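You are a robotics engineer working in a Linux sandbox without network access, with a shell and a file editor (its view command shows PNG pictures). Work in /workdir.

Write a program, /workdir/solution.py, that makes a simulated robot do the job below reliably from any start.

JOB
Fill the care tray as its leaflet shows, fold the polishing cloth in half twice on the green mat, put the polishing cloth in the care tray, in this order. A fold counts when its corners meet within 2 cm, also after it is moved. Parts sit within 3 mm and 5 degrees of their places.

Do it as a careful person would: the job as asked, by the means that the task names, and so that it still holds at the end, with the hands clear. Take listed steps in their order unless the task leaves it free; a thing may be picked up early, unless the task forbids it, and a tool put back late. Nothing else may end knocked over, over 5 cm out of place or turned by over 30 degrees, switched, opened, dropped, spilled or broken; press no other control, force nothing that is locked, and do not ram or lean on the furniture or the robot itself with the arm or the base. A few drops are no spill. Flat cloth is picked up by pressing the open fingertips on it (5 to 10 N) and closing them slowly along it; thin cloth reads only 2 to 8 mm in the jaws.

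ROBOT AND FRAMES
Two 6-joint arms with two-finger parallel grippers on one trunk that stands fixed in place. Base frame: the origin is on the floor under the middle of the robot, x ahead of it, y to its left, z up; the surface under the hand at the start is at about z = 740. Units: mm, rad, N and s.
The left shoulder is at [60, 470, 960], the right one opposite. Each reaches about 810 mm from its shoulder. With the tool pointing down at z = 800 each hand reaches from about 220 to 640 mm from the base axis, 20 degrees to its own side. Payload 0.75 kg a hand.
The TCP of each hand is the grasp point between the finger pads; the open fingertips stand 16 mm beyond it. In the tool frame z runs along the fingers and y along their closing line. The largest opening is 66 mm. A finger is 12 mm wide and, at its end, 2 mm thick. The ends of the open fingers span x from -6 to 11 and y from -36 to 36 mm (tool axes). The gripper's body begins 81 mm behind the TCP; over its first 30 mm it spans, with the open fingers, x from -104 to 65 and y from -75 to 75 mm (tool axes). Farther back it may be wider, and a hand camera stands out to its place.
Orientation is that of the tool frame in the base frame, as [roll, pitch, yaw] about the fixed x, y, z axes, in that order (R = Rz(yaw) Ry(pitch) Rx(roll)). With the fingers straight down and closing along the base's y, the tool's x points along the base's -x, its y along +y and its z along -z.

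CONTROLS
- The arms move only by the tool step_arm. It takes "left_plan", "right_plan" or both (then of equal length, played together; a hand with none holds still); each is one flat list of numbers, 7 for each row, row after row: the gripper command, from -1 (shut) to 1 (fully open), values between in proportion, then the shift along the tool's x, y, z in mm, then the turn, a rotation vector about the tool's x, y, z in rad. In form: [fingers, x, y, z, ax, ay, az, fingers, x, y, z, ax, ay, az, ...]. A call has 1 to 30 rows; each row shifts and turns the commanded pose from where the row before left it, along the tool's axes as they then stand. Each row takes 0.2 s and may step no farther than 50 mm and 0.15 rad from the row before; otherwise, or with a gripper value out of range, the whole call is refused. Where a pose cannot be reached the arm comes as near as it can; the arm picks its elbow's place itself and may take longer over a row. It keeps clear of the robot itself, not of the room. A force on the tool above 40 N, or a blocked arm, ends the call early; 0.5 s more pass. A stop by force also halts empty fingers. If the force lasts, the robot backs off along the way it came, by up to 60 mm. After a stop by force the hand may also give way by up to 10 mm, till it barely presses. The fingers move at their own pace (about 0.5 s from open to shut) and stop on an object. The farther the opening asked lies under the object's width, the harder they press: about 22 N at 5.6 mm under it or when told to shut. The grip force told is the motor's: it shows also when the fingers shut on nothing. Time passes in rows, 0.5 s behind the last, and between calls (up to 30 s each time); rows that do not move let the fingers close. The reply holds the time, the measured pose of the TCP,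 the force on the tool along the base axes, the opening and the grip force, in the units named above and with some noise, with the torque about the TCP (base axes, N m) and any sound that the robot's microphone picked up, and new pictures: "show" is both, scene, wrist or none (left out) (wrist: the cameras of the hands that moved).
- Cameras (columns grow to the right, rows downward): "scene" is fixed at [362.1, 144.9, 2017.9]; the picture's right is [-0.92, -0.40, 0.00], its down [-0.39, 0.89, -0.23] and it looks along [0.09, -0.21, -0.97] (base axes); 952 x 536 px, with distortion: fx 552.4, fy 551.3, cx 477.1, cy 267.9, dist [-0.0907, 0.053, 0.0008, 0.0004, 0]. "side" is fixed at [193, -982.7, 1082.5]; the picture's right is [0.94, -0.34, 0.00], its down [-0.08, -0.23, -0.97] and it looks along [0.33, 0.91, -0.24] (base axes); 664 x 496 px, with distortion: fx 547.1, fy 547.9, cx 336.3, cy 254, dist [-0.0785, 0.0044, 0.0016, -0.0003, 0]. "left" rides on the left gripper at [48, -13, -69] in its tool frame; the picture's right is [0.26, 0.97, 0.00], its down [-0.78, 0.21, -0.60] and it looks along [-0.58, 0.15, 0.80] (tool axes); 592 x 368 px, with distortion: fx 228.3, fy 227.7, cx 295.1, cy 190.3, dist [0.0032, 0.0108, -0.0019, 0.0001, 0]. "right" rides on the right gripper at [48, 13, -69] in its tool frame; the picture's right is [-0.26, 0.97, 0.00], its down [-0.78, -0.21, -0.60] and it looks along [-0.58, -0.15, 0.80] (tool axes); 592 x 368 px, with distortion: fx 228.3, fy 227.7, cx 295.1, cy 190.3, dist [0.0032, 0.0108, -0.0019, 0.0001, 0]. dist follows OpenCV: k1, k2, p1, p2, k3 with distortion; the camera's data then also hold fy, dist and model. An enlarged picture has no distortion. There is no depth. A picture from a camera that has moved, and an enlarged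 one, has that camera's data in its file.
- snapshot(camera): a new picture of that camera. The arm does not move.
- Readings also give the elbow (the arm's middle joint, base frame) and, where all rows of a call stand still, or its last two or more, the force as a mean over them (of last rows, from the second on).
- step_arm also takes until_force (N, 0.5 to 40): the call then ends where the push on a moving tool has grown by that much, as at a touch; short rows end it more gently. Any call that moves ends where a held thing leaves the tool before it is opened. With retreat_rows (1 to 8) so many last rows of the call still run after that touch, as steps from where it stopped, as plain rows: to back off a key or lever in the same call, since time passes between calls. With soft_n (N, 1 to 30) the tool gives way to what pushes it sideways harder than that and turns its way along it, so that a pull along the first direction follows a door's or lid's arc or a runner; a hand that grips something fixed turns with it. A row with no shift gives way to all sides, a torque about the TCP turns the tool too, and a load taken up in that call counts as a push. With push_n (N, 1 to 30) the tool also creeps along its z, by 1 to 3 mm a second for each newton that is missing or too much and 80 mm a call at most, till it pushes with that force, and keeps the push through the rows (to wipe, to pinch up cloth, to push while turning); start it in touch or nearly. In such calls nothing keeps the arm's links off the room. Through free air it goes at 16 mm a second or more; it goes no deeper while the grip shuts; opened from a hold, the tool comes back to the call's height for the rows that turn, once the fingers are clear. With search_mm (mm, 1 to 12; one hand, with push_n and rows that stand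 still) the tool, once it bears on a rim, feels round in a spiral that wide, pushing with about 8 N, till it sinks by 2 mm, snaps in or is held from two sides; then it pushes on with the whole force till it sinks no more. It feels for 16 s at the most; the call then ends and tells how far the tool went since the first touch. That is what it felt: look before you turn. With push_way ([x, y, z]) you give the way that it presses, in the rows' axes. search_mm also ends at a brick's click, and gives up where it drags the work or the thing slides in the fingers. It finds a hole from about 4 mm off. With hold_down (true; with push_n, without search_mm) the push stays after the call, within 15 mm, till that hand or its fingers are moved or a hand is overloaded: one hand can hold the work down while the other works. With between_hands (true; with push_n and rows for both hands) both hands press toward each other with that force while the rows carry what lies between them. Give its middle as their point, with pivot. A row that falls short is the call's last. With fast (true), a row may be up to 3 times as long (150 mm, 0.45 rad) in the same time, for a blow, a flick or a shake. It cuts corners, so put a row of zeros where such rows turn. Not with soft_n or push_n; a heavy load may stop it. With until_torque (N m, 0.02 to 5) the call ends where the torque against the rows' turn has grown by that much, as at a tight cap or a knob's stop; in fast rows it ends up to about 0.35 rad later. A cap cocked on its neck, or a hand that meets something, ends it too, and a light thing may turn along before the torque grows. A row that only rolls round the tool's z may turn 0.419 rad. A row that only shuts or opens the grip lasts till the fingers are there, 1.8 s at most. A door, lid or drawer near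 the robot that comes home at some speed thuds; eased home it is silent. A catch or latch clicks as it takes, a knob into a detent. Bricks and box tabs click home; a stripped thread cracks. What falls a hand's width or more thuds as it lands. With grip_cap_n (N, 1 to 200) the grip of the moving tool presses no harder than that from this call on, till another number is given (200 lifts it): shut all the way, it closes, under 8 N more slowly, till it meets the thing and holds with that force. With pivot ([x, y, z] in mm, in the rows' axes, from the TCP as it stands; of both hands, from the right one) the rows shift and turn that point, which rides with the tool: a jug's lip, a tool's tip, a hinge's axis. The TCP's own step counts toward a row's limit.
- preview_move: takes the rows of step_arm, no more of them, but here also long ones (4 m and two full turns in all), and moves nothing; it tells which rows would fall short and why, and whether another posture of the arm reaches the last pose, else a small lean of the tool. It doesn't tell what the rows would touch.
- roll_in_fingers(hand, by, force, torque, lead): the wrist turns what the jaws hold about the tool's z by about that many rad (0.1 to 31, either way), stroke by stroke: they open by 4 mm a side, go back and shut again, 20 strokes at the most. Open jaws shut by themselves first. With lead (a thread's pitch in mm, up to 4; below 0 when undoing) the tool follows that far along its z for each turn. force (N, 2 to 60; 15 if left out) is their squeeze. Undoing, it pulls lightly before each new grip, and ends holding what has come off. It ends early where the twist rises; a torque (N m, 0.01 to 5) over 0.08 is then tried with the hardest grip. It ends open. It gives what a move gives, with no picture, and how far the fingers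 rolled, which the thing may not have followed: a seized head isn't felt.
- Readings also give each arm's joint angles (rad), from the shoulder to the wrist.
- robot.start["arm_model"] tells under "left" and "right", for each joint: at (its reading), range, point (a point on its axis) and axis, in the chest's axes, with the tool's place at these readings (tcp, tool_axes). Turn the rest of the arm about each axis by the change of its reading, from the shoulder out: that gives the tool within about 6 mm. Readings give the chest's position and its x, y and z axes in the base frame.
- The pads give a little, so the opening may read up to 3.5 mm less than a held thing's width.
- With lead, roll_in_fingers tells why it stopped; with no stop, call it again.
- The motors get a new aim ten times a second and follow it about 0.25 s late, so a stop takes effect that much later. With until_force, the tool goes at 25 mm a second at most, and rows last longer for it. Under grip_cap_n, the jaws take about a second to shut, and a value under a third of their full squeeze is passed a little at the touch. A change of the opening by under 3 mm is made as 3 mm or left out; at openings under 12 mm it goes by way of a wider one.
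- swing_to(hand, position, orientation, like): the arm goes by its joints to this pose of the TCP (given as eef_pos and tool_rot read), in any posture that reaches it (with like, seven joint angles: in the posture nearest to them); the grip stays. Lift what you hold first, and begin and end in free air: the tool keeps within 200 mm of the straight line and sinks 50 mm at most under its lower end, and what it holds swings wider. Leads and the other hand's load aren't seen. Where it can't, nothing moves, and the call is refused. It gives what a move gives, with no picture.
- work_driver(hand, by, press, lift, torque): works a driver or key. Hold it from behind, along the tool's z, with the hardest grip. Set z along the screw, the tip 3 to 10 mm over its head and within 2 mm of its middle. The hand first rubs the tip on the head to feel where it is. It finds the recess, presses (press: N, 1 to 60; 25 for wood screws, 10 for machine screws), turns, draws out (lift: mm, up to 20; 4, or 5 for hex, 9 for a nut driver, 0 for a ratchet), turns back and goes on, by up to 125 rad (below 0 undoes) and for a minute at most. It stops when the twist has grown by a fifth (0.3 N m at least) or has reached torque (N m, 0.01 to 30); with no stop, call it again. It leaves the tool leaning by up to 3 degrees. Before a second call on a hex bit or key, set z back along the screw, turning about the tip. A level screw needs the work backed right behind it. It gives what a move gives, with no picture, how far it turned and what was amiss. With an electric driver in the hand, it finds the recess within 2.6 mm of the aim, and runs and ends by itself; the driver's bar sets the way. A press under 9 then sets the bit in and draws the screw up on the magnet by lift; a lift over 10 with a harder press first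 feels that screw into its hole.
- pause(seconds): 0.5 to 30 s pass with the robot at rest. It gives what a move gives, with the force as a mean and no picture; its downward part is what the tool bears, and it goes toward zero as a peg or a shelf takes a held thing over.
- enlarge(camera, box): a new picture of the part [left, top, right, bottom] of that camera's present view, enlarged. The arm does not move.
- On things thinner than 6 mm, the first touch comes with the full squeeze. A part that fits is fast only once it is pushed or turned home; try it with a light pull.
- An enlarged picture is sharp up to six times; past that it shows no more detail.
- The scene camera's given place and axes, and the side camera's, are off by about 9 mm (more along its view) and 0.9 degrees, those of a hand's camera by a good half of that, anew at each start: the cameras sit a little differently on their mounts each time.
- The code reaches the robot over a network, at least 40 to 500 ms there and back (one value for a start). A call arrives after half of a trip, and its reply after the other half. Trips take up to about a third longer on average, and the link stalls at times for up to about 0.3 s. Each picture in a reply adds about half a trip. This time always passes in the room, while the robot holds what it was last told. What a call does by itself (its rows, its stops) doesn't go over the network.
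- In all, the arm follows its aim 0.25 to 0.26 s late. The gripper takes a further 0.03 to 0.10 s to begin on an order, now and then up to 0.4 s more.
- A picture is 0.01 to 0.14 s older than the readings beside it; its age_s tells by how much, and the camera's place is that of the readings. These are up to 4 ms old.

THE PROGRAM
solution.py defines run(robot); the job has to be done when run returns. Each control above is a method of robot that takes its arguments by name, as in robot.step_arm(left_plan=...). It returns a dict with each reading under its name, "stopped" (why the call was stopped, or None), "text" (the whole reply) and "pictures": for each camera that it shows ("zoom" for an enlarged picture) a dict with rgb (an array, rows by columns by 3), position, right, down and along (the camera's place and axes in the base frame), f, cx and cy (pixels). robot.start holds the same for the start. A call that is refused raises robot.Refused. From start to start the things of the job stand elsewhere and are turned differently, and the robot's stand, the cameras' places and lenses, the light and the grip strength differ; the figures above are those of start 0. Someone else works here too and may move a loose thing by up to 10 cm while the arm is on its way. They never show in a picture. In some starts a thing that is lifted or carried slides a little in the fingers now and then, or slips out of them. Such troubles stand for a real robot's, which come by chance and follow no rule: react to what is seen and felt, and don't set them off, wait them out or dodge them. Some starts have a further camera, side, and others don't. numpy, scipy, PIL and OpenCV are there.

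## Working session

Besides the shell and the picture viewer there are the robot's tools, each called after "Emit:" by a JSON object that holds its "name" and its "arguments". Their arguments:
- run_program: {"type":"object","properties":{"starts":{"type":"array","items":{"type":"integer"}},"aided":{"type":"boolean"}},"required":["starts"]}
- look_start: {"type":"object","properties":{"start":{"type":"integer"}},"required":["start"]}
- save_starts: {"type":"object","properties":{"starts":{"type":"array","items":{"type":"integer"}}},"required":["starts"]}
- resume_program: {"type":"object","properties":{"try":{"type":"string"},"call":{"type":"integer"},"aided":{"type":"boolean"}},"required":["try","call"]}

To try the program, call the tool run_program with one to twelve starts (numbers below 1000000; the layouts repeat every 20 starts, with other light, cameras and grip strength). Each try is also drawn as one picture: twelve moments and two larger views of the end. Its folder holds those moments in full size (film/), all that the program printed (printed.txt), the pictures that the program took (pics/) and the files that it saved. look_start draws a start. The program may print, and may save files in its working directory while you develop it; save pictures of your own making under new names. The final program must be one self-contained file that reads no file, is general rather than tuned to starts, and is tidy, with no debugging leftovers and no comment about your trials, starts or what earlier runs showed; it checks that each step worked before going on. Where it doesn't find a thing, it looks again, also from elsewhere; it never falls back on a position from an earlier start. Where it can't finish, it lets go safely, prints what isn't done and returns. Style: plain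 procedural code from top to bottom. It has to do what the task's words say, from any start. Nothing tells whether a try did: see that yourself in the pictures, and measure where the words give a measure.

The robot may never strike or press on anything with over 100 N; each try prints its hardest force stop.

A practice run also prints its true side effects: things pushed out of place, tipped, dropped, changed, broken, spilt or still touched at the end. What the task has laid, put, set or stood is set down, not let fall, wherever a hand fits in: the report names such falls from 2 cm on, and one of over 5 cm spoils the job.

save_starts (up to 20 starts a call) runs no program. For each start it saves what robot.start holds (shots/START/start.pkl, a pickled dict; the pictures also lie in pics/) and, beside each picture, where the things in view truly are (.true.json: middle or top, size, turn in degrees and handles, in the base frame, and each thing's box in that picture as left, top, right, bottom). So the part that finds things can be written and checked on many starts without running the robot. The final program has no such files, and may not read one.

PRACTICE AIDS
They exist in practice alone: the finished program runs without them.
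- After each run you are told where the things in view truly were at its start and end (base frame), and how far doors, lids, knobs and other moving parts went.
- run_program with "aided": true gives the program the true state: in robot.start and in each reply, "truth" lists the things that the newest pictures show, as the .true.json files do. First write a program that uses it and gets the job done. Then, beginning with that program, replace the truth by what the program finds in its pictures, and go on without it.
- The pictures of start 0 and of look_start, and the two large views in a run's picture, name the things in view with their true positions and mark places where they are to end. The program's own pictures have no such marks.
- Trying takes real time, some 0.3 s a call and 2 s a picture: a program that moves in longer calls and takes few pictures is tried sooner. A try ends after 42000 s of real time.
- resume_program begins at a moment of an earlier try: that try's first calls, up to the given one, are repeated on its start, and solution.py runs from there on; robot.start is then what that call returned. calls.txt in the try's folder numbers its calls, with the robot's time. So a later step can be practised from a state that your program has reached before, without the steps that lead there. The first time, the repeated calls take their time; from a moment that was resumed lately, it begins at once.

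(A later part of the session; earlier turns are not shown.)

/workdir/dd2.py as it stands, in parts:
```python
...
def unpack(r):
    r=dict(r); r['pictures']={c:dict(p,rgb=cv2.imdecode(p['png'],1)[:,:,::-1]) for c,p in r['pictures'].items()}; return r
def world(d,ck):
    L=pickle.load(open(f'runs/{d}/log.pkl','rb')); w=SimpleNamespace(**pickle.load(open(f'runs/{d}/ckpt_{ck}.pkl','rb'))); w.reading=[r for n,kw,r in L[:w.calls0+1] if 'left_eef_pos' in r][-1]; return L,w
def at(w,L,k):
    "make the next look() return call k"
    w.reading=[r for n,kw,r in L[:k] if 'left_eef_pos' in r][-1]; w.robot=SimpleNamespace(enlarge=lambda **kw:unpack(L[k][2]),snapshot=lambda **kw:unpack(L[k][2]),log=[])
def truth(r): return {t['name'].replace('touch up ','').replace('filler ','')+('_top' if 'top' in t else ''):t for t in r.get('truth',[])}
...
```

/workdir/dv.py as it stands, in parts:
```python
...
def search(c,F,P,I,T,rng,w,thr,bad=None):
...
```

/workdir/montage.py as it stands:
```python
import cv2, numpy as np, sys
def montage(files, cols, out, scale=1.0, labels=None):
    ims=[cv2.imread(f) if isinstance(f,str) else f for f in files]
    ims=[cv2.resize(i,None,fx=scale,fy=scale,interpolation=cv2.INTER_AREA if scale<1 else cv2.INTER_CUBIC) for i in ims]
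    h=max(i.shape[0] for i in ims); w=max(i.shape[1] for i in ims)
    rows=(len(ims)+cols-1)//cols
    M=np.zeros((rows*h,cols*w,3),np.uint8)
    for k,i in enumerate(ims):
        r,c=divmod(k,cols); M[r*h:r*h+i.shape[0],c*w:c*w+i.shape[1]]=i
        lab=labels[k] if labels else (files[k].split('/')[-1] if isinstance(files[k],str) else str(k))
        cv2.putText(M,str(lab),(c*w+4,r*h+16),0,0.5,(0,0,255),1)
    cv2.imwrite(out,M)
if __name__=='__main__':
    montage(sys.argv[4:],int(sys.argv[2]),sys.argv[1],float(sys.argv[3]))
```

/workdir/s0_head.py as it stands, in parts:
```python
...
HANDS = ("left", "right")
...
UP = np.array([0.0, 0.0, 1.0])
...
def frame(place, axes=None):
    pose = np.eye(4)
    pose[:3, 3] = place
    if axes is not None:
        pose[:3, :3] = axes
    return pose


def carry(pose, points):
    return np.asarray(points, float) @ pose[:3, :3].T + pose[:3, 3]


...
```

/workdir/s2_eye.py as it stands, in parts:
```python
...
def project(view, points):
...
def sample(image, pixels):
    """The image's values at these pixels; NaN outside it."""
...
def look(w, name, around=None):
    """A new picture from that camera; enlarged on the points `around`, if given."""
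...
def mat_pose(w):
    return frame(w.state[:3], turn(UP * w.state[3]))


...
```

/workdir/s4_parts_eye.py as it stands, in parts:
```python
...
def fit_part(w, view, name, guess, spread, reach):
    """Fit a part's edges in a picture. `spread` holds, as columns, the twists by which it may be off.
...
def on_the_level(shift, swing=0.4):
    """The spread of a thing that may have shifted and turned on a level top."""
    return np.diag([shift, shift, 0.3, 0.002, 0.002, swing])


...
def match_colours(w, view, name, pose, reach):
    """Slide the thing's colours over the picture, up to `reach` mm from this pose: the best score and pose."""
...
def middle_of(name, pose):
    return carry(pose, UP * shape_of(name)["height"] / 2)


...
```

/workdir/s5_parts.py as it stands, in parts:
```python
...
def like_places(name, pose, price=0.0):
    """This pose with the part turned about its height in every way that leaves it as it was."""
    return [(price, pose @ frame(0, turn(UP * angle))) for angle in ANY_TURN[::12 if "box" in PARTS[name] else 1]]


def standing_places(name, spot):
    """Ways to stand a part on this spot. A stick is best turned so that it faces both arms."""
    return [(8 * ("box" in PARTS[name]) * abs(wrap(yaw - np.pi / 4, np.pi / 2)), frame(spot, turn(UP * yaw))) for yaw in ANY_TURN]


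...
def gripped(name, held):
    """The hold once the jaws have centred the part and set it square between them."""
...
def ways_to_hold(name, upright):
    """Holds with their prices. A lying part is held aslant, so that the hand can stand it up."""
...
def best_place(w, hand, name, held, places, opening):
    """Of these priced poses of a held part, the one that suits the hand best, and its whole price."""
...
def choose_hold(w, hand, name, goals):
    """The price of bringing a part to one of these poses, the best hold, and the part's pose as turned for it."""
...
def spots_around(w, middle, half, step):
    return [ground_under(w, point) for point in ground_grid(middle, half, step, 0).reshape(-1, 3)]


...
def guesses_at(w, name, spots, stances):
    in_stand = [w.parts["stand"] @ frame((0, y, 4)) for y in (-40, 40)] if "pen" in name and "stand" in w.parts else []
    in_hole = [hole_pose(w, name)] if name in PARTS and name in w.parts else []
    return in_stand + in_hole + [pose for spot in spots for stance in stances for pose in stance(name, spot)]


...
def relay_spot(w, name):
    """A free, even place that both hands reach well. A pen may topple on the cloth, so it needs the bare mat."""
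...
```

```bash
cd /workdir && for s in 407 411; do echo == $s; tail -22 runs/096_start$s/notes.txt | cut -c1-190; cat runs/096_start$s/printed.txt | tail -5; done
```

```text
== 407
   seen beech stick 0.77 [ 0.09  0.03 -0.  ]
   seen white stick 0.79 [0.04 0.14 0.01]
oil bottle left moved [-1.13 -1.92  0.5 ] 0.97 lean 0.0 yaw -8.0 spare 146 room 12.0
   miss [-0.41  1.36  0.41]
   shut l: p[501.7 352.5 774.5] F[0.1 0.1 4.2] gap 30.0 24.2
   hold [ 0.49 -0.03 -2.25] tilt [ 0.25 -0.26  0.  ] 0.83
   down False [ 1.09  1.21 -0.5 ] [-0.13 -0.03  0.  ] l: p[325.2   1.1 775.4] F[-1.1  1.1  4.3] gap 30.0 24.1
oil bottle right moved [-1.2  -1.31 -0.52] 0.86 lean 12.0 yaw 60.0 spare 108 room 80.5
   miss [ 1.11 -1.19 -2.16]
   shut r: p[324.5  -0.4 780.3] F[-0.1  0.   4.1] gap 30.0 24.9
   hold [ 0.31 -0.25 -0.09] tilt [ 0.26  0.61 -0.05] 0.82
   holes True [-0.03 -0.16  0.7 ]
   went [-0.31 -0.66 -1.29] [-0.5, 0.6, 1.8]
   hold [-0.18  0.22 -0.91] tilt [-0.16 -0.01  0.04] 0.9
   SEAT oil bottle [-0.36 -0.07 -0.92] 0.2 0.72
checkpoint step4 after call 148
   tray [-0.01 -0.02 -0.15]
   seen beech pen 0.55 [-0.05  0.03  0.01]
   seen white pen 0.82 [-0.  -0.1  0. ]
   seen beech stick 0.68 [ 0.04 -0.08 -0.  ]
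   seen white stick 0.79 [ 0.04 -0.07  0.  ]
checkpoint step5 after call 152
Stopped: the beech pen is out of reach. Not done: putting the beech pen in the tray, putting the white pen in the tray, putting the beech stick in the tray, putting the white stick in the tray, folding the cloth once, folding it a second time, squaring its corners, putting it in the tray.
cpu 21.9
== 411
   seen white stick 0.87 [ 0.02  0.1  -0.  ]
oil bottle left moved [-0.3  -2.44  0.16] 0.96 lean 12.0 yaw -5.0 spare 187 room 10.4
   miss [0.58 1.02 1.04]
   shut l: p[512.  372.4 773.7] F[ 0.1 -0.3  4.5] gap 29.4 32.9
   hold [ 1.05 -0.05 -0.91] tilt [ 0.48  0.02 -0.1 ] 0.93
   down True [ 0.03 -1.14  0.51] [-0.16 -0.12  0.  ] l: p[365.3  -3.2 777.6] F[ 0.5 -0.3  4.5] gap 29.4 32.8
   down False [ 1.29 -1.07  0.31] [-0.31 -0.2   0.  ] l: p[366.5  -3.  777.4] F[ 0.3 -0.3  0.5] gap 29.4 33.1
oil bottle right moved [-1.22 -0.76 -1.01] 0.83 lean 12.0 yaw 60.0 spare 89 room 108.2
   miss [ 0.35 -1.07  0.54]
   shut r: p[364.3  -4.  774. ] F[-1.4 -2.3  1.7] gap 29.4 32.8
   hold [ 0.2  -0.26  1.46] tilt [ 0.48  0.1  -0.1 ] 0.74
   holes True [-0.5  -0.41  0.8 ]
   went [ 0.42 -0.15 -2.26] [-0.3, -0.4, 1.6]
   hold [-0.85  0.3  -1.63] tilt [-0.64 -0.69  0.12] 0.93
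   SEAT oil bottle [-0.69 -0.56  1.3 ] 0.2 0.72
checkpoint step4 after call 145
   tray [ 0.37  0.09 -0.35]
   seen beech pen 0.63 [0.31 0.23 0.  ]
   seen white pen 0.86 [ 0.07 -0.19 -0.  ]
   seen beech stick 0.91 [0.14 0.02 0.01]
   seen white stick 0.88 [ 0.18 -0.05 -0.  ]
checkpoint step5 after call 149
Stopped: the beech pen is out of reach. Not done: putting the beech pen in the tray, putting the white pen in the tray, putting the beech stick in the tray, putting the white stick in the tray, folding the cloth once, folding it a second time, squaring its corners, putting it in the tray.
cpu 20.9
```

```bash
cd /workdir && cat > d56.py <<'E'
import dd2
from dd2 import *
for s in (407,411):
    L,w=world(f'096_start{s}','step5')
    k=len(L)-1
    ks=[i for i in range(140,len(L)) if L[i][2].get('pictures')]
    print(s,[(i,L[i][0]) for i in ks], 'mat',w.state[:4])
    at(w,L,w.calls0)
    spot=relay_spot(w,'beech pen'); print('spot',spot, carry(np.linalg.inv(mat_pose(w)),spot), 'pen',w.parts['beech pen'][:3,2:].T, 'stand', w.parts['stand'][:3,3])
    for hand in HANDS:
        print(hand, choose_hold(w,hand,'beech pen',standing_places('beech pen',spot))[0], w.arms[hand].barred)
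    for price,held in sorted(ways_to_hold('beech pen',True),key=lambda x:x[0])[:16]:
        print(round(price,1), round(best_place(w,'left','beech pen',held,like_places('beech pen',w.parts['beech pen']),16)[0],1), round(best_place(w,'left','beech pen',gripped('beech pen',held),standing_places('beech pen',spot),9)[0],1))
E
python3 d56.py
```

```text
407 [(142, 'enlarge'), (145, 'enlarge'), (148, 'enlarge'), (150, 'enlarge'), (151, 'enlarge'), (152, 'enlarge')] mat [425.1   33.77 739.92  -0.01]
spot [269.89   0.72 741.92] [-155.  -34.    2.] pen [[   0.01   -1.      0.  ]
 [ 260.41 -284.83  747.32]] stand [458.25 308.12 739.32]
left inf []
right inf []
0.0 inf 0.0
1.0 inf 0.0
1.5 inf 0.0
2.0 inf 0.0
2.0 inf 0.8
2.0 inf 0.0
3.0 inf 0.2
3.0 inf 0.0
3.5 inf 2.0
3.5 inf 0.0
4.0 inf 0.5
4.0 inf 0.0
4.0 inf 0.8
5.0 inf 0.2
5.5 inf 1.7
6.0 inf 0.2
411 [(142, 'enlarge'), (145, 'enlarge'), (147, 'enlarge'), (148, 'enlarge'), (149, 'enlarge')] mat [469.63 -12.21 739.57   0.  ]
spot [308.61  -0.36 741.57] [-161.   12.    2.] pen [[  -1.      0.01    0.  ]
 [ 397.3  -420.25  746.92]] stand [500.37 261.9  738.92]
left inf []
right inf []
0.0 inf 0.0
1.0 inf 0.0
1.5 inf 0.0
2.0 inf 0.0
2.0 inf 1.6
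2.0 inf 0.0
3.0 inf 0.2
3.0 inf 0.0
3.5 inf 2.4
3.5 inf 0.0
4.0 inf 0.2
4.0 inf 0.0
4.0 inf 1.8
5.0 inf 0.1
5.5 inf 2.4
6.0 inf 0.2
```

```bash
cd /workdir && for s in 407 411; do echo == $s; grep -nE "beech pen|hunt|stand" runs/096_start$s/notes.txt | head -24 | cut -c1-190; done; cat s4_parts_eye.py
```

```text
== 407
3:   seen stand 0.72 
7:   seen beech pen 0.31 
11:   hunt beech pen [426.93 333.47 739.3 ] 0.34 [  0.27   0.96  -0.   363.21 332.94 747.3 ]
12:   hunt beech pen [337.66 454.02 739.3 ] 0.34 [ -0.    -0.     1.   389.59 381.77 739.3 ]
13:   hunt beech pen [335.95 174.02 739.3 ] 0.31 [  0.    -0.     1.   451.44 325.36 743.33]
14:   hunt beech pen [617.66 452.3  739.3 ] 0.34 [  0.    -0.     1.   451.42 325.48 743.33]
15:   hunt beech pen [615.94 172.3  739.3 ] 0.44 [  0.01  -1.    -0.   770.1  145.33 747.3 ]
16:   hunt beech pen [ 334.23 -105.97  739.3 ] 0.57 [  -1.      0.      0.    351.39 -171.76  747.3 ]
17:   hunt beech pen [ 614.22 -107.69  739.3 ] 0.44 [ -0.     0.     1.   693.33 -69.22 739.3 ]
18:   hunt beech pen [ 332.51 -385.97  739.3 ] 0.64 [   0.     -1.      0.    260.79 -284.75  747.3 ]
37:   seen beech pen 0.56 [-0.31 -0.38  0.  ]
58:   seen beech pen 0.58 [-0.03  0.28  0.01]
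77:   seen beech pen 0.55 [-0.05  0.03  0.01]
== 411
3:   seen stand 0.75 
7:   seen beech pen 0.31 
11:   hunt beech pen [469.27 287.34 738.9 ] 0.48 [ -0.    -0.     1.   499.37 225.26 738.89]
12:   hunt beech pen [379.19 407.29 738.9 ] 0.54 [  0.    -0.     1.   500.02 223.   742.9 ]
13:   hunt beech pen [379.36 127.29 738.9 ] 0.54 [ -0.    -0.     1.   499.8  224.19 738.89]
14:   hunt beech pen [659.19 407.46 738.9 ] 0.35 [  0.    -0.     1.   496.32 226.65 742.91]
15:   hunt beech pen [659.36 127.46 738.9 ] 0.47 [  0.07  -1.    -0.   768.4  270.61 746.89]
16:   hunt beech pen [ 379.54 -152.71  738.9 ] 0.61 [   0.01    1.      0.    307.1  -308.87  746.9 ]
17:   hunt beech pen [ 659.54 -152.54  738.9 ] 0.39 [  0.24  -0.97  -0.   729.   -71.94 746.9 ]
18:   hunt beech pen [ 379.71 -432.71  738.9 ] 0.64 [  -1.      0.01    0.    396.76 -420.85  746.91]
36:   seen beech pen 0.65 [0.34 0.11 0.01]
56:   seen beech pen 0.63 [-0.11  0.26  0.  ]
76:   seen beech pen 0.63 [0.31 0.23 0.  ]
# ---------------------------------------------------------------- seeing the parts
# A part's pose has its origin in the middle of its foot and z along its height.

def shape_of(name):
    return STAND if name == "stand" else PARTS[name]


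def distance_to(name, pose, points):
    """Roughly how far these points lie outside that thing; below zero inside it."""
    shape, local = shape_of(name), (points - pose[:3, 3]) @ pose[:3, :3]
    height = local[..., 2]
    if "box" in shape:
        aside = (np.abs(local[..., :2]) - shape["box"]).max(-1)
    else:
        levels = np.array([piece[1:] for piece in shape["stack"]], float)
        aside = np.hypot(local[..., 0], local[..., 1]) - np.interp(height, levels[:, :2].ravel(), levels[:, 2:].ravel())
    return np.maximum(aside, np.maximum(-height, height - shape["height"]))


def pieces_of(name):
    """The thing as convex pieces: the colour and the corners of each."""
    shape = shape_of(name)
    if "box" in shape:
        (x, y), z = shape["box"], shape["height"]
        return [(shape["colour"], np.array([(i * x, j * y, k * z) for i in (-1, 1) for j in (-1, 1) for k in (0, 1)], float))]
    return [(colour, np.vstack([ring(UP * low, lower, 16)[:, 0], ring(UP * high, upper, 16)[:, 0]]))
            for colour, low, high, lower, upper in shape["stack"]]


def own_outline(name, eye):
    """The edges and the limbs of a thing in its own frame, for a camera at `eye` in that frame."""
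    shape, lines = shape_of(name), []
    if "box" in shape:
        corners = pieces_of(name)[0][1]
        for a, b in [(a, b) for a in range(8) for b in range(a) if a ^ b in (1, 2, 4)]:
            middle = (corners[a] + corners[b]) / 2
            lines.append(straight(corners[a], corners[b], unit(corners.mean(0) - middle),
                                  int(np.linalg.norm(corners[a] - corners[b]) / 3) + 2))
        return np.vstack(lines)
    below, was_facing = None, eye[2] < 0
    for colour, low, high, lower, upper in shape["stack"] + [(None, shape["height"], None, 0, 0)]:
        rim = ring(UP * low, max(lower, below[1]) if below else lower, 16 + int(shape["width"]))
        if colour:
            limb = (lower + (upper - lower) / (high - low) * (eye[2] - low)) / np.hypot(eye[0], eye[1])
            facing = -rim[:, 2] @ heading(bearing(eye)) > limb
            for sign in (-1, 1) if abs(limb) < 0.98 else ():
                outward = heading(bearing(eye) + sign * np.arccos(limb))
                lines.append(straight(UP * low + lower * outward, UP * high + upper * outward, -outward, int((high - low) / 3)))
        else:
            facing = np.full(len(rim), eye[2] > low)
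        lines.append(rim[(facing != was_facing) | facing & bool(colour and below and below[0] != colour)])
        below, was_facing = (colour, upper), facing
    return np.vstack(lines)


def visible_outline(w, view, name, pose):
    """Those rows of the thing's own outline that neither it, the tray nor another known thing covers."""
    eye = view.pose[:3, 3]
    outline = own_outline(name, carry(np.linalg.inv(pose), eye))
    points = carry(pose, outline[:, 0])
    rays = points[:, None] + unit(eye - points)[:, None] * np.r_[1:12, 12:130:3][:, None]
    in_tray = carry(np.linalg.inv(tray_pose(w)), points)
    sunk = (np.abs(in_tray[:, :2]) < TRAY_HALF).all(1) & (in_tray[:, 0] < INSERT_END) & (in_tray[:, 2] < INSERT_TOP - 1.5)
    free = (distance_to(name, pose, rays).min(1) > -0.25) & ~sunk
    for other, place in w.parts.items():
        if other != name:
            free &= distance_to(other, place, rays).min(1) > 1
    return outline[free]


def pixels_per_mm(view, points):
    return view.focal[0] / np.maximum(20, (points - view.pose[:3, 3]) @ view.pose[:3, 2])


def fit_part(w, view, name, guess, spread, reach):
    """Fit a part's edges in a picture. `spread` holds, as columns, the twists by which it may be off.

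    Bright or rounded things look a little larger or smaller than they are, so their swell is fitted too.
    Returns the pose and the share of its visible edges that were found where that pose has them."""
    pose, amounts = guess, np.zeros(spread.shape[1] + 1)

    def placed(outline):
        return carry_outline(pose, outline - 0.25 * amounts[-1] * outline[:, 2:] * [[1], [0], [0]])

    for width in reaches(reach * pixels_per_mm(view, guess[:3, 3])):
        outline = visible_outline(w, view, name, pose)
        if len(outline) < 10:
            return pose, 0.0
        pixels, normals, found, visible = find_edges(view, view.tint, placed(outline), width, 0.07)
        outline, pixels, normals = (rows[found & visible] for rows in (outline, pixels, normals))
        for scale in (width, width / 2, width / 3):
            points, _, inward = np.moveaxis(placed(outline), 1, 0)
            slopes, misses = edge_slopes(view, points, normals), ((pixels - project(view, points)) * normals).sum(1)
            slopes = np.c_[twist_slopes(slopes, points, pose[:3, 3]) @ spread, -0.25 * (slopes * inward).sum(1)]
            amounts = amounts + robust_step(slopes, misses, max(scale, 1), np.eye(len(amounts)), amounts)[0]
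            pose = nudged(guess, spread @ amounts[:-1])
    return pose, (np.abs(misses) < 0.6 + 0.4 * pixels_per_mm(view, points)).sum() / max(25, visible.sum())


def on_the_level(shift, swing=0.4):
    """The spread of a thing that may have shifted and turned on a level top."""
    return np.diag([shift, shift, 0.3, 0.002, 0.002, swing])


def learn_cast(w, view):
    """Take the mat's margin as that camera's measure of colour."""
    margin = carry(mat_pose(w), oblong(UP * MAT_TOP, np.subtract(MAT_HALF, 8), 60)[:, 0])
    tints = sample(np.where(view.hidden[..., None], np.float32(np.nan), view.tint), project(view, margin))
    w.casts[view.name] = np.nanmedian(tints, axis=0)


def likeness(w, view, colour):
    """How much each pixel looks like that colour, from 0 to 1."""
    if colour not in view.likeness:
        middle, width = COLOURS[colour]
        away = (((view.tint - w.casts[view.name] - middle) / width) ** 2).sum(-1)
        view.likeness[colour] = (np.exp(-away ** 2 / 40) * ~view.hidden).astype(np.float32)
    return view.likeness[colour]


def paint(view, name, pose):
    """Weights for each of the thing's colours, high on it and negative just around it, and their top left pixel."""
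    pieces, level = pieces_of(name), carry(np.linalg.inv(pose), view.pose[:3, 3])[2]
    pieces.sort(key=lambda piece: -abs(piece[1][:, 2].mean() - level))
    hulls = [project(view, carry(pose, corners)) for _, corners in pieces]
    margin = int(4 * pixels_per_mm(view, pose[:3, 3])) + 1
    corner = np.vstack(hulls).min(0).astype(int) - margin
    labels = np.zeros((np.vstack(hulls).max(0).astype(int) + margin + 1 - corner)[::-1], np.uint8)
    colours = sorted({colour for colour, _ in pieces})
    for (colour, _), hull in zip(pieces, hulls):
        cv2.fillConvexPoly(labels, cv2.convexHull((hull - corner).round().astype(np.int32)), 1 + colours.index(colour))
    outside, weights, total = ndimage.distance_transform_edt(labels == 0) > margin / 4, {}, 1e-9
    for index, colour in enumerate(colours, 1):
        inside = labels == index
        if colour in COLOURS and inside.any():
            around, size = outside & (ndimage.distance_transform_edt(~inside) < margin), np.sqrt(inside.sum())
            weights[colour] = inside / size - around * size / max(around.sum(), 2.5 * size * margin)
            total += size
    return {colour: (weight / total).astype(np.float32) for colour, weight in weights.items()}, corner


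def point_under(view, pixel, height):
    """The point at that height which an enlarged picture shows at this pixel."""
    ray = view.pose[:3, :3] @ np.r_[(pixel - view.centre) / view.focal, 1]
    return view.pose[:3, 3] + ray * (height - view.pose[2, 3]) / ray[2]


def match_colours(w, view, name, pose, reach):
    """Slide the thing's colours over the picture, up to `reach` mm from this pose: the best score and pose."""
    weights, corner = paint(view, name, pose)
    reach, scores = int(reach * pixels_per_mm(view, pose[:3, 3])), 0
    for colour, weight in weights.items():
        window = cv2.warpAffine(likeness(w, view, colour), np.c_[np.eye(2), reach - corner],
                                tuple(int(size + 2 * reach) for size in weight.shape[::-1]))
        scores = scores + cv2.matchTemplate(window, weight, cv2.TM_CCORR)
    shift = np.array(np.unravel_index(scores.argmax(), scores.shape)[::-1]) - reach
    middle = carry(pose, UP * 0.6 * shape_of(name)["height"])
    return scores.max(), shifted(pose, point_under(view, project(view, middle) + shift, middle[2]) - middle)


def ground_under(w, point):
    """The point of the bench, mat or tray that lies under this one."""
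    on_mat, in_tray = (carry(np.linalg.inv(pose), point)[:2] for pose in (mat_pose(w), tray_pose(w)))
    height = CLOTH_TOP if (np.abs(on_mat) < MAT_HALF).all() else 0
    if (np.abs(in_tray) < TRAY_HALF).all():
        height = INSERT_TOP if in_tray[0] < INSERT_END else TRAY_FLOOR
    return np.array([point[0], point[1], bench_z(w) + height])


def standing(name, spot):
    return [frame(spot, turn(UP * yaw)) for yaw in ANY_TURN[:12 if "box" in shape_of(name) else 1]]


def lying(name, spot):
    shape = PARTS[name]
    rests = zip((0, np.pi / 2), shape["box"]) if "box" in shape else [(0, shape["width"] / 2)]
    return [frame(spot + UP * rise, turn(UP * yaw) @ turn([0, -np.pi / 2, 0]) @ turn(UP * roll)) @ frame(UP * -shape["height"] / 2)
            for roll, rise in rests for yaw in ANY_TURN]


def middle_of(name, pose):
    return carry(pose, UP * shape_of(name)["height"] / 2)


def search(w, view, name, guesses, reach):
    """A score of at most 1 and the likeliest pose of the thing within `reach` mm of one of these guesses.

    Places where a hand has missed it before score less."""
    rough = sorted((match_colours(w, view, name, pose, reach) for pose in guesses), key=lambda found: -found[0])
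    best, tried = (0.0, None), []
    for _, pose in rough:
        middle = middle_of(name, pose)
        taken = any(distance_to(other, place, middle) < 2 for other, place in w.parts.items() if other != name)
        if len(tried) < 10 and not taken and sum(np.linalg.norm(middle - other) < 30 for other in tried) < 3:
            tried.append(middle)
            pose, edges = fit_part(w, view, name, match_colours(w, view, name, pose, 10)[1], on_the_level(3), 3)
            score = np.sqrt(max(0, match_colours(w, view, name, pose, 0)[0]) * edges)
            score *= 0.6 ** sum(missed == name and np.linalg.norm(place - middle) < 15 for missed, place in w.misses)
            best = max(best, (score, pose), key=lambda found: found[0])
    return best
```

```bash
cd /workdir && cat > d57.py <<'E'
import dd2
from dd2 import *
ims=[]
for s in (407,411,400):
    L,w=world(f'096_start{s}','step1')
    ks=[i for i in range(w.calls0+1,len(L)) if L[i][2].get('pictures')][:4]
    print(s,[(i,L[i][0],L[i][1].get('camera')) for i in ks])
    k=ks[1]
    T=truth(L[k][2]); print({n:(t.get('centre'),t.get('turn')) for n,t in T.items() if 'pen' in n or 'stand' in n})
    im=unpack(L[k][2])['pictures']['zoom']['rgb'][:,:,::-1]
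    b=[t for n,t in T.items() if n=='beech pen'][0]['box']; c=(int((b[0]+b[2])/2),int((b[1]+b[3])/2))
    ims.append(cv2.resize(im[max(0,c[1]-90):c[1]+90,max(0,c[0]-110):c[0]+110],None,fx=2.5,fy=2.5,interpolation=cv2.INTER_CUBIC)[:450,:550])
cv2.imwrite('v/pens.png',np.hstack([cv2.resize(i,(550,450)) for i in ims]))
E
python3 d57.py; cat s2_eye.py | sed -n 1,140p
```

```text
407 [(51, 'enlarge', 'scene'), (52, 'enlarge', 'scene'), (53, 'enlarge', 'scene'), (54, 'enlarge', 'scene')]
{'beech pen': ([450.0, 270.0, 792.0], None), 'white pen': ([450.0, 350.0, 792.0], None)}
# ---------------------------------------------------------------- cameras

def make_view(picture, name):
    """A picture with its lens, in log colours. Its pose has the axes right, down and along."""
    axes = squared_up(np.array([picture["right"], picture["down"], picture["along"]]).T)
    rgb = np.ascontiguousarray(picture["rgb"][:, :, :3])
    log = np.log(cv2.GaussianBlur(rgb.astype(np.float32), (0, 0), 0.7) + 12)
    red, green, blue = np.moveaxis(log, -1, 0)
    return SimpleNamespace(
        name=name, told=frame(picture["position"], axes), pose=None, joints=None,
        focal=np.array([picture["f"], picture.get("fy", picture["f"])]), centre=np.array([picture["cx"], picture["cy"]]),
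        dist=np.array(picture.get("dist", np.zeros(5)), float), rgb=rgb, hidden=np.zeros(rgb.shape[:2], bool),
        log=log, likeness={}, tint=np.stack([0.6 * green, red - green, blue - green], -1))


def project(view, points):
    local = (np.asarray(points, float) - view.pose[:3, 3]) @ view.pose[:3, :3]
    x, y = np.moveaxis(local[..., :2] / np.maximum(local[..., 2:], 1e-3), -1, 0)
    k1, k2, p1, p2, k3 = view.dist
    r = np.minimum(x * x + y * y, 4)
    stretch = 1 + r * (k1 + r * (k2 + r * k3))
    bent = [x * stretch + 2 * p1 * x * y + p2 * (r + 2 * x * x), y * stretch + 2 * p2 * x * y + p1 * (r + 2 * y * y)]
    return np.stack(bent, -1) * view.focal + view.centre


def sample(image, pixels):
    """The image's values at these pixels; NaN outside it."""
    flat = np.clip(pixels, -9, 9999).astype(np.float32).reshape(-1, 2)
    padded = np.resize(flat, (len(flat) // 1000 + 1, 1000, 2))
    values = cv2.remap(image.astype(np.float32, copy=False), padded, None, cv2.INTER_LINEAR,
                       borderMode=cv2.BORDER_CONSTANT, borderValue=(np.nan,) * 4)
    return values.reshape((-1,) + image.shape[2:])[:len(flat)].reshape(pixels.shape[:-1] + image.shape[2:])


def hide(view, points, margin=2):
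    """Mark the pixels that a convex body with these corners covers."""
    local = (points - view.pose[:3, 3]) @ view.pose[:3, :3]
    near, far = points[local[:, 2] < 5], points[local[:, 2] >= 5]
    if len(far) < 3:
        return
    share = (local[local[:, 2] >= 5, 2] - 5)[:, None] / (local[local[:, 2] >= 5, 2][:, None] - local[local[:, 2] < 5, 2])
    cut = (far[:, None] + share[..., None] * (near - far[:, None])).reshape(-1, 3)
    outline = cv2.convexHull(np.clip(project(view, np.vstack([far, cut])), -2e4, 2e4).round().astype(np.int32))
    mask = cv2.fillConvexPoly(np.zeros(view.hidden.shape, np.uint8), outline, 1)
    view.hidden |= cv2.dilate(mask, np.ones((2 * margin + 1,) * 2, np.uint8)) > 0


def finger_blocks(gap):
    """The corners of the convex pieces of both fingers, in the tip frame."""
    levels = [(0, -5, 5, 0, 2), (-43, -22, 15, 4.5, 23), (-52, -26, 21, 5, 27), (-64, -30, 24, 6, 27), (-97, -25, 15, 8, 27)]
    rings = [np.array([(x, gap / 2 + y, z) for x in level[:2] for y in level[2:]]) for z, *level in levels]
    return [np.vstack(pair) * [1, side, 1] for side in (1, -1) for pair in zip(rings, rings[1:])]


def place_view(w, view):
    if view.name == "scene":
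        view.pose = nudged(view.told, w.state[SCENE])
    else:
        view.pose = true_pose(w, view.name, view.joints) @ w.arms[view.name].lens


def loosen(w, hand, kept):
    """Keep only this share of the arm's passing error, which the model of its joints leaves out."""
    slack = np.arange(UNKNOWNS)[ARM[hand]][18:]
    w.state[slack] *= kept
    w.spread[slack] *= kept
    w.spread[:, slack] *= kept
    w.spread[slack, slack] += (1 - kept ** 2) * SLACK_SPREAD ** 2


def look(w, name, around=None):
    """A new picture from that camera; enlarged on the points `around`, if given."""
    if around is None:
        view = make_view(call(w, "snapshot", camera=name)["pictures"][name], name)
    else:
        whole = w.lenses[name]
        whole.joints = None
        place_view(w, whole)
        pixels, size = project(whole, around), np.array(whole.rgb.shape[1::-1])
        half = size / 2 * np.clip((np.ptp(pixels, axis=0) / size).max(), 1 / 6, 0.9)
        middle = np.clip((pixels.min(0) + pixels.max(0)) / 2, half, size - half)
        box = [float(value) for value in np.r_[middle - half, middle + half]]
        view = make_view(call(w, "enlarge", camera=name, box=box)["pictures"]["zoom"], name)
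    if name == "scene":
        place_view(w, view)
        return view
    arm, view.joints = w.arms[name], read_joints(w, name)
    pose = chain(arm, view.joints)[0]
    if arm.last_look is not None:
        travel = difference(pose, arm.last_look)
        loosen(w, name, np.exp(-np.linalg.norm(travel[:3]) / 150 - np.linalg.norm(travel[3:]) - 0.01))
    arm.last_look = pose
    place_view(w, view)
    for block in finger_blocks(w.reading[name + "_finger_gap"]):
        hide(view, carry(view.pose @ np.linalg.inv(arm.lens), block), int(2 + view.focal[0] / 200))
    return view


# ---------------------------------------------------------------- edges
# An outline is an array of rows: a point on an edge, the way along the edge, the way inward.

def straight(start, end, inward, count):
    start, end = np.array(start, float), np.array(end, float)
    points = start + (end - start) * ((np.arange(count) + 1) / (count + 1))[:, None]
    return np.stack(np.broadcast_arrays(points, unit(end - start), np.array(inward, float)), 1)


def oblong(middle, half, count):
    corners = np.array(middle, float) + np.array([(1, 1, 0), (-1, 1, 0), (-1, -1, 0), (1, -1, 0)]) * [*half, 0]
    return np.vstack([straight(a, b, np.cross(UP, unit(b - a)), count) for a, b in zip(corners, np.roll(corners, -1, 0))])


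def ring(middle, radius, count):
    outward = np.array([heading(angle) for angle in np.arange(count) * 2 * np.pi / count])
    return np.stack([middle + radius * outward, np.cross(UP, outward), -outward], 1)


def carry_outline(pose, outline):
    return outline @ pose[:3, :3].T + np.array([1, 0, 0])[:, None] * pose[:3, 3]


def find_edges(view, shade, outline, reach, least):
    """Search across an outline for the largest rise of `shade` toward its inside.

    A shade of several channels is searched for the largest change. Returns the pixels found,
    the normals there, and which rows were found and which could be seen at all."""
    points = outline[:, 0]
    pixels = project(view, points)
    along = unit(project(view, points + 0.1 * outline[:, 1]) - pixels)
    normals = along[:, ::-1] * [-1, 1]
    normals *= np.sign(((project(view, points + 0.1 * outline[:, 2]) - pixels) * normals).sum(1))[:, None]
    width = 4 + int(min(reach, 16) / 4)
    offsets = np.arange(-int(2 * reach) - width, int(2 * reach) + width + 1) / 2
    line = pixels[:, None] + offsets[:, None] * normals[:, None]
    masked = np.where(view.hidden.reshape(view.hidden.shape + (1,) * (shade.ndim - 2)), np.float32(np.nan), shade)
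    profile = sum(sample(masked, line + k * along[:, None]) for k in (-1, 0, 1)) / 3
    taps = np.arange(-width, width + 1)
    kernel = taps * np.exp(-2.0 * (taps / width) ** 2)
    rise = np.lib.stride_tricks.sliding_window_view(profile, len(kernel), axis=1) @ (kernel / kernel[taps > 0].sum())
    rise = np.nan_to_num(np.linalg.norm(rise, axis=2) if rise.ndim == 3 else rise, nan=-9)Traceback (most recent call last):
  File "/workdir/d57.py", line 11, in <module>
    b=[t for n,t in T.items() if n=='beech pen'][0]['box']; c=(int((b[0]+b[2])/2),int((b[1]+b[3])/2))
      ~~~~~~~~~~~~~~~~~~~~~~~~~~~~~~~~~~~~~~~~~~~~~^^^^^^^
KeyError: 'box'
```

```bash
cd /workdir && cat > d57.py <<'E'
import dd2
from dd2 import *
ims=[]
for s in (407,411,400):
    L,w=world(f'096_start{s}','step1')
    ks=[i for i in range(w.calls0+1,len(L)) if L[i][2].get('pictures')][:4]
    k=ks[1]
    T=truth(L[k][2]); m=truth(L[0][2])['green mat_top']['top']; w.true_mat=m
    at(w,L,k); v=look(w,'scene',np.zeros((2,3))+[400,300,750])
    P=lambda p: carry(mat_pose(w),np.array(p,float)-m+[0,0,2])
    print(s,{n:P(t['centre']) for n,t in T.items() if 'centre' in t and n!='polishing cloth'})
    pose=frame(P(T['beech pen']['centre'])-UP*48)
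    c=project(v,middle_of('beech pen',pose)).astype(int)
    im=v.rgb[:,:,::-1]
    ims.append(cv2.resize(im[max(0,c[1]-90):c[1]+90,max(0,c[0]-110):c[0]+110],(550,450),interpolation=cv2.INTER_CUBIC))
    print(match_colours(w,v,'beech pen',pose,10), fit_part(w,v,'beech pen',match_colours(w,v,'beech pen',pose,10)[1],on_the_level(3),3))
    print('cap tint',np.array([sample(v.tint,project(v,carry(pose,UP*h))[None])[0]-w.casts['scene'] for h in (70,80,90,96)]))
cv2.imwrite('v/pens.png',np.hstack(ims))
E
python3 d57.py
```

```text
407 {'polish tin': array([304.04, 351.2 , 757.28]), 'oil bottle': array([501.05, 350.99, 783.28]), 'wax brush': array([680.55, 269.89, 780.28]), 'beech pen': array([456.54, 268.27, 791.28]), 'white pen': array([457.03, 348.26, 791.28]), 'beech stick': array([382.38, 406.72, 769.28]), 'white stick': array([302.29, 228.21, 769.28]), 'riser side': array([ 456.32, -581.75,  779.28]), 'riser divider': array([ 386.32, -581.32,  779.28]), 'small drawer box': array([528.74, 627.83, 761.28]), 'care tray': array([ 423.22, -271.54,  754.28]), 'riser back': array([ 615.83, -662.73,  779.28])}
(np.float32(0.43118423), array([[  1.  ,   0.  ,   0.  , 451.37],
       [  0.  ,   1.  ,   0.  , 260.98],
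       [  0.  ,   0.  ,   1.  , 743.28],
       [  0.  ,   0.  ,   0.  ,   1.  ]])) (array([[  1.  ,  -0.  ,   0.  , 452.31],
       [  0.  ,   1.  ,  -0.  , 259.89],
       [ -0.  ,   0.  ,   1.  , 743.27],
       [  0.  ,   0.  ,   0.  ,   1.  ]]), np.float64(0.18867924528301888))
cap tint [[ 0.35  0.39 -0.18]
 [ 0.41  0.28 -0.13]
 [ 0.42  0.27 -0.12]
 [ 0.42  0.27 -0.12]]
411 {'polish tin': array([315.26, 388.14, 756.87]), 'oil bottle': array([510.26, 370.22, 782.87]), 'wax brush': array([647.31, 270.28, 779.87]), 'beech pen': array([499.33, 222.22, 790.87]), 'white pen': array([499.29, 302.22, 790.87]), 'beech stick': array([366.33, 218.16, 768.87]), 'white stick': array([294.32, 229.13, 768.87]), 'riser side': array([ 504.7 , -627.78,  778.87]), 'riser divider': array([ 434.7 , -627.81,  778.87]), 'care tray': array([ 469.56, -317.8 ,  753.87]), 'small drawer box': array([569.17, 582.25, 760.87])}
(np.float32(0.52688634), array([[  1.  ,   0.  ,   0.  , 497.29],
       [  0.  ,   1.  ,   0.  , 224.14],
       [  0.  ,   0.  ,   1.  , 742.87],
       [  0.  ,   0.  ,   0.  ,   1.  ]])) (array([[  1.  ,   0.01,  -0.  , 499.97],
       [ -0.01,   1.  ,  -0.  , 222.47],
       [  0.  ,   0.  ,   1.  , 742.86],
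       [  0.  ,   0.  ,   0.  ,   1.  ]]), np.float64(0.5188679245283019))
cap tint [[ 0.25  0.56 -0.23]
 [ 0.33  0.48 -0.17]
 [ 0.34  0.46 -0.15]
 [ 0.34  0.47 -0.15]]
400 {'polish tin': array([408.12,  74.57, 757.73]), 'oil bottle': array([418.24, 247.51, 782.73]), 'wax brush': array([477.33, 106.13, 779.73]), 'beech pen': array([550.4 , 116.65, 790.73]), 'white pen': array([550.92, 196.65, 790.73]), 'beech stick': array([453.68, 160.28, 768.73]), 'white stick': array([630.42, 119.14, 768.73]), 'riser side': array([ 549.92, -733.36,  778.73]), 'riser divider': array([ 479.92, -732.91,  778.73]), 'care tray': array([ 516.92, -423.14,  753.73])}
(np.float32(0.5931977), array([[  1.  ,   0.  ,   0.  , 548.32],
       [  0.  ,   1.  ,   0.  , 114.84],
       [  0.  ,   0.  ,   1.  , 742.73],
       [  0.  ,   0.  ,   0.  ,   1.  ]])) (array([[  1.  ,   0.  ,   0.  , 550.07],
       [ -0.  ,   1.  ,   0.  , 115.74],
       [ -0.  ,  -0.  ,   1.  , 742.74],
       [  0.  ,   0.  ,   0.  ,   1.  ]]), np.float64(0.6415094339622641))
cap tint [[-0.05  0.63 -0.28]
 [ 0.35  0.42 -0.12]
 [ 0.36  0.42 -0.12]
 [ 0.36  0.42 -0.11]]
```

View /workdir/v/pens.png

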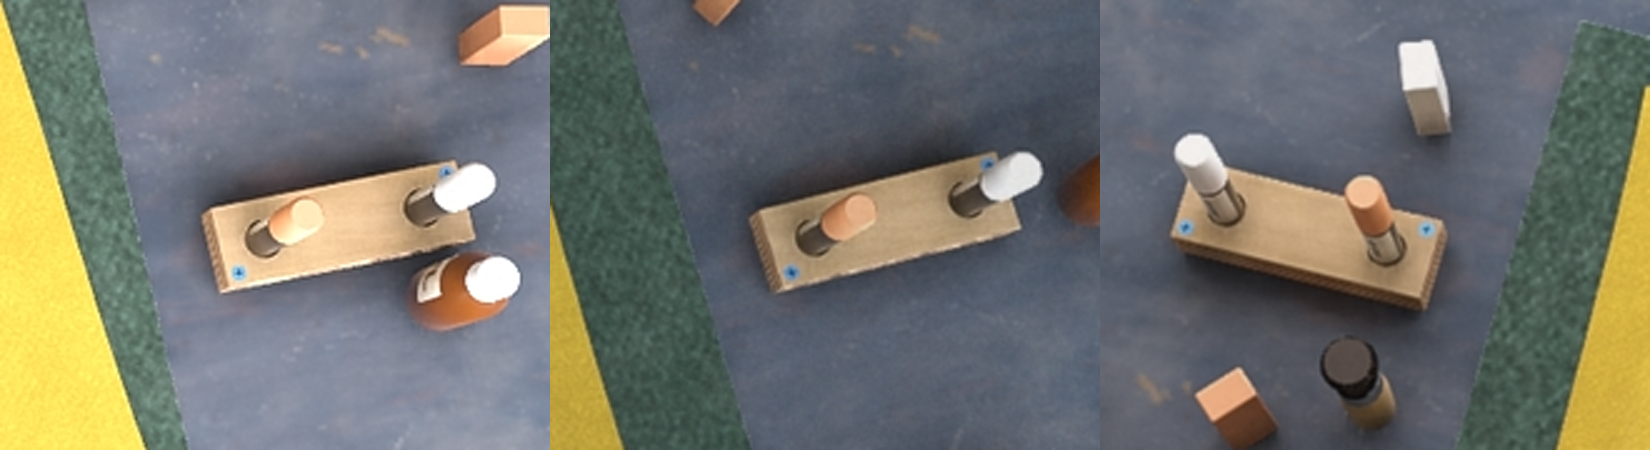

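```bash
cd /workdir && ls runs | cut -d_ -f1 | uniq -c | tail -22 | tr '\n' ' '; ls runs/*/log.pkl | wc -l; for f in runs/0[789]*/notes.txt; do grep -m1 "seen beech pen" $f | awk -v f=$f '{print f, $4}'; done | sort -k2 -n | head -12; nproc; df -h /workdir | tail -1
```

```text
     12 072      12 073       1 074      12 075      12 076       1 077       1 078       1 079       1 080       2 081      12 082       1 083       1 084      12 085       2 089      12 090       1 091      10 092       1 093       1 094       1 095      12 096 204
runs/096_start407/notes.txt 0.31
runs/096_start411/notes.txt 0.31
runs/085_start185/notes.txt 0.4
runs/082_start170/notes.txt 0.45
runs/096_start406/notes.txt 0.5
runs/081_start145/notes.txt 0.53
runs/092_start206/notes.txt 0.55
runs/085_start181/notes.txt 0.56
runs/096_start401/notes.txt 0.56
runs/090_start209/notes.txt 0.58
runs/092_start209/notes.txt 0.58
runs/082_start163/notes.txt 0.59
2
/dev/vda        252G   27G   55G  33% /
```

```bash
cd /workdir && cat > d58.py <<'E'
import dd2,os
from dd2 import *
from multiprocessing import Pool
dd2.note=lambda *a:None
def one(d):
    try:
        L,w=world(d,'step1')
    except Exception as e: return None
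    ks=[i for i in range(w.calls0+1,len(L)) if L[i][2].get('pictures')][:4]
    at(w,L,ks[1]); v=look(w,'scene',np.zeros((2,3))+[400,300,750])
    zone = spots_around(w, carry(mat_pose(w), (40, 330, 0)), (220, 165), 110)
    sc,p=search(w,v,'stand',guesses_at(w,'stand',zone,(standing,)),70); w.parts['stand']=p
    gs=sorted([w.parts["stand"] @ frame((0, y, 4)) for y in (-40, 40)],key=lambda g:g[1,3])
    out=[]
    for name in ('beech pen','white pen'):
        for g in gs:
            pose,e=fit_part(w,v,name,g,on_the_level(2),3); c=match_colours(w,v,name,pose,0)[0]
            out.append(f'{max(c,0):.2f}/{e:.2f}={np.sqrt(max(c,0)*e):.2f}')
    return d+f' {sc:.2f} '+'  '.join(out)
ds=[os.path.basename(os.path.dirname(f)) for f in sorted(glob.glob('runs/0[789]*/ckpt_step1.pkl')) if os.path.exists(os.path.dirname(f)+'/log.pkl') and 'seen stand' in open(os.path.dirname(f)+'/notes.txt').read()]
for r in Pool(4).map(one,ds):
    if r: print(r)
E
python3 d58.py
```

```text
multiprocessing.pool.RemoteTraceback: 
"""
Traceback (most recent call last):
  File "/workdir/d58.py", line 10, in one
    at(w,L,ks[1]); v=look(w,'scene',np.zeros((2,3))+[400,300,750])
                     ~~~~^^^^^^^^^^^^^^^^^^^^^^^^^^^^^^^^^^^^^^^^^
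  File "<string>", line 449, in look
KeyError: 'zoom'
"""

The above exception was the direct cause of the following exception:

Traceback (most recent call last):
  File "/workdir/d58.py", line 21, in <module>
    for r in Pool(4).map(one,ds):
             ~~~~~~~~~~~^^^^^^^^
KeyError: 'zoom'
```

```bash
cd /workdir && sed -i "s/    at(w,L,ks\[1\]); v=look/    ks=[k for k in ks if L[k][0]=='enlarge']; ks=[ks[0], max(ks[:3],key=lambda k:(L[k][1]['box'][2]-L[k][1]['box'][0])*0+ (k==ks[1]))]\n    at(w,L,ks[1]); v=look/" d58.py && sed -i 's/Pool(4)/Pool(2)/' d58.py && timeout 550 python3 d58.py 2>&1 | tail -64 | sed 's/_start/_/'
```

```text
081_140 0.72 0.53/0.83=0.66  0.00/0.79=0.00  0.00/0.83=0.00  0.82/0.79=0.81
081_145 0.78 0.41/0.69=0.53  0.00/0.80=0.00  0.00/0.69=0.00  0.82/0.80=0.81
082_160 0.73 0.60/0.81=0.69  0.00/0.83=0.00  0.00/0.81=0.00  0.83/0.83=0.83
082_161 0.59 0.72/0.78=0.75  0.00/0.69=0.00  0.00/0.78=0.00  0.72/0.69=0.71
082_163 0.75 0.48/0.73=0.59  0.00/0.85=0.00  0.00/0.73=0.00  0.69/0.85=0.76
082_164 0.76 0.54/0.79=0.65  0.00/0.82=0.00  0.00/0.79=0.00  0.87/0.82=0.85
082_167 0.75 0.61/0.78=0.69  0.00/0.81=0.00  0.00/0.78=0.00  0.89/0.81=0.85
082_168 0.69 0.63/0.72=0.67  0.00/0.79=0.00  0.00/0.72=0.00  0.73/0.79=0.76
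082_170 0.79 0.40/0.53=0.46  0.00/0.90=0.00  0.00/0.53=0.00  0.80/0.90=0.85
082_171 0.75 0.62/0.77=0.69  0.00/0.81=0.00  0.00/0.77=0.00  0.80/0.81=0.80
082_172 0.76 0.67/0.79=0.73  0.00/0.79=0.00  0.00/0.79=0.00  0.84/0.79=0.82
082_173 0.71 0.52/0.81=0.65  0.00/0.85=0.00  0.01/0.81=0.10  0.87/0.85=0.86
082_175 0.68 0.62/0.71=0.66  0.00/0.88=0.00  0.00/0.71=0.00  0.66/0.88=0.76
082_179 0.74 0.59/0.85=0.70  0.00/0.85=0.00  0.00/0.85=0.00  0.85/0.85=0.85
089_164 0.77 0.53/0.77=0.64  0.00/0.82=0.00  0.00/0.77=0.00  0.87/0.82=0.85
089_190 0.73 0.51/0.76=0.62  0.00/0.79=0.00  0.00/0.76=0.00  0.53/0.79=0.65
090_202 0.72 0.69/0.73=0.71  0.00/0.00=0.00  0.00/0.73=0.00  0.00/0.00=0.00
090_203 0.74 0.63/0.76=0.69  0.00/0.79=0.00  0.00/0.76=0.00  0.75/0.79=0.77
090_205 0.35 0.00/0.00=0.00  0.00/0.00=0.00  0.00/0.00=0.00  0.00/0.00=0.00
090_207 0.72 0.70/0.73=0.72  0.00/0.74=0.00  0.00/0.73=0.00  0.82/0.74=0.78
090_208 0.73 0.57/0.68=0.62  0.00/0.74=0.00  0.00/0.68=0.02  0.82/0.74=0.78
090_209 0.35 0.00/0.16=0.00  0.00/0.00=0.00  0.00/0.16=0.00  0.00/0.00=0.00
090_210 0.55 0.02/0.60=0.11  0.00/0.00=0.00  0.00/0.60=0.01  0.00/0.00=0.00
090_211 0.38 0.00/0.00=0.00  0.00/0.00=0.00  0.00/0.00=0.00  0.00/0.00=0.00
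090_212 0.75 0.65/0.76=0.70  0.00/0.04=0.00  0.00/0.76=0.00  0.00/0.04=0.00
090_213 0.70 0.68/0.79=0.73  0.00/0.81=0.00  0.00/0.79=0.00  0.88/0.81=0.84
090_214 0.55 0.16/0.76=0.35  0.00/0.00=0.00  0.00/0.76=0.00  0.00/0.00=0.00
091_207 0.72 0.70/0.77=0.74  0.00/0.74=0.00  0.00/0.77=0.00  0.82/0.74=0.78
092_202 0.73 0.69/0.78=0.73  0.00/0.04=0.00  0.00/0.78=0.00  0.00/0.04=0.00
092_203 0.74 0.63/0.78=0.70  0.00/0.81=0.00  0.00/0.78=0.00  0.75/0.81=0.78
092_205 0.33 0.00/0.00=0.00  0.00/0.00=0.00  0.00/0.00=0.00  0.00/0.00=0.00
092_206 0.11 0.03/0.29=0.09  0.00/0.00=0.00  0.00/0.29=0.00  0.00/0.00=0.00
092_207 0.72 0.70/0.76=0.73  0.00/0.76=0.00  0.00/0.76=0.00  0.83/0.76=0.79
092_208 0.73 0.59/0.79=0.68  0.00/0.77=0.00  0.00/0.79=0.00  0.86/0.77=0.82
092_209 0.45 0.00/0.16=0.00  0.00/0.00=0.00  0.00/0.16=0.00  0.00/0.00=0.00
092_211 0.21 0.00/0.00=0.00  0.00/0.00=0.00  0.00/0.00=0.00  0.00/0.00=0.00
092_212 0.75 0.65/0.76=0.70  0.00/0.60=0.00  0.00/0.76=0.00  0.03/0.60=0.13
092_213 0.70 0.66/0.79=0.72  0.00/0.81=0.00  0.00/0.79=0.00  0.87/0.81=0.84
096_400 0.73 0.56/0.77=0.66  0.00/0.85=0.00  0.00/0.77=0.00  0.82/0.85=0.83
096_401 0.66 0.47/0.67=0.56  0.00/0.88=0.00  0.00/0.67=0.00  0.63/0.88=0.75
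096_402 0.74 0.52/0.46=0.49  0.00/0.92=0.00  0.00/0.46=0.00  0.84/0.92=0.88
096_403 0.75 0.65/0.73=0.69  0.00/0.84=0.00  0.00/0.73=0.00  0.86/0.84=0.85
096_404 0.77 0.62/0.76=0.68  0.00/0.82=0.00  0.00/0.76=0.00  0.86/0.82=0.84
096_405 0.76 0.60/0.78=0.68  0.00/0.81=0.00  0.00/0.78=0.00  0.80/0.81=0.80
096_406 0.70 0.41/0.62=0.50  0.00/0.79=0.00  0.00/0.62=0.00  0.68/0.79=0.74
096_407 0.72 0.00/0.72=0.00  0.00/0.81=0.00  0.11/0.72=0.28  0.79/0.81=0.80
096_408 0.77 0.71/0.82=0.76  0.00/0.79=0.00  0.00/0.82=0.00  0.83/0.79=0.81
096_409 0.69 0.55/0.55=0.55  0.00/0.82=0.00  0.00/0.55=0.00  0.65/0.82=0.73
096_410 0.73 0.42/0.82=0.59  0.00/0.85=0.00  0.03/0.82=0.17  0.85/0.85=0.85
096_411 0.74 0.45/0.62=0.52  0.00/0.82=0.00  0.00/0.62=0.00  0.86/0.82=0.84
```

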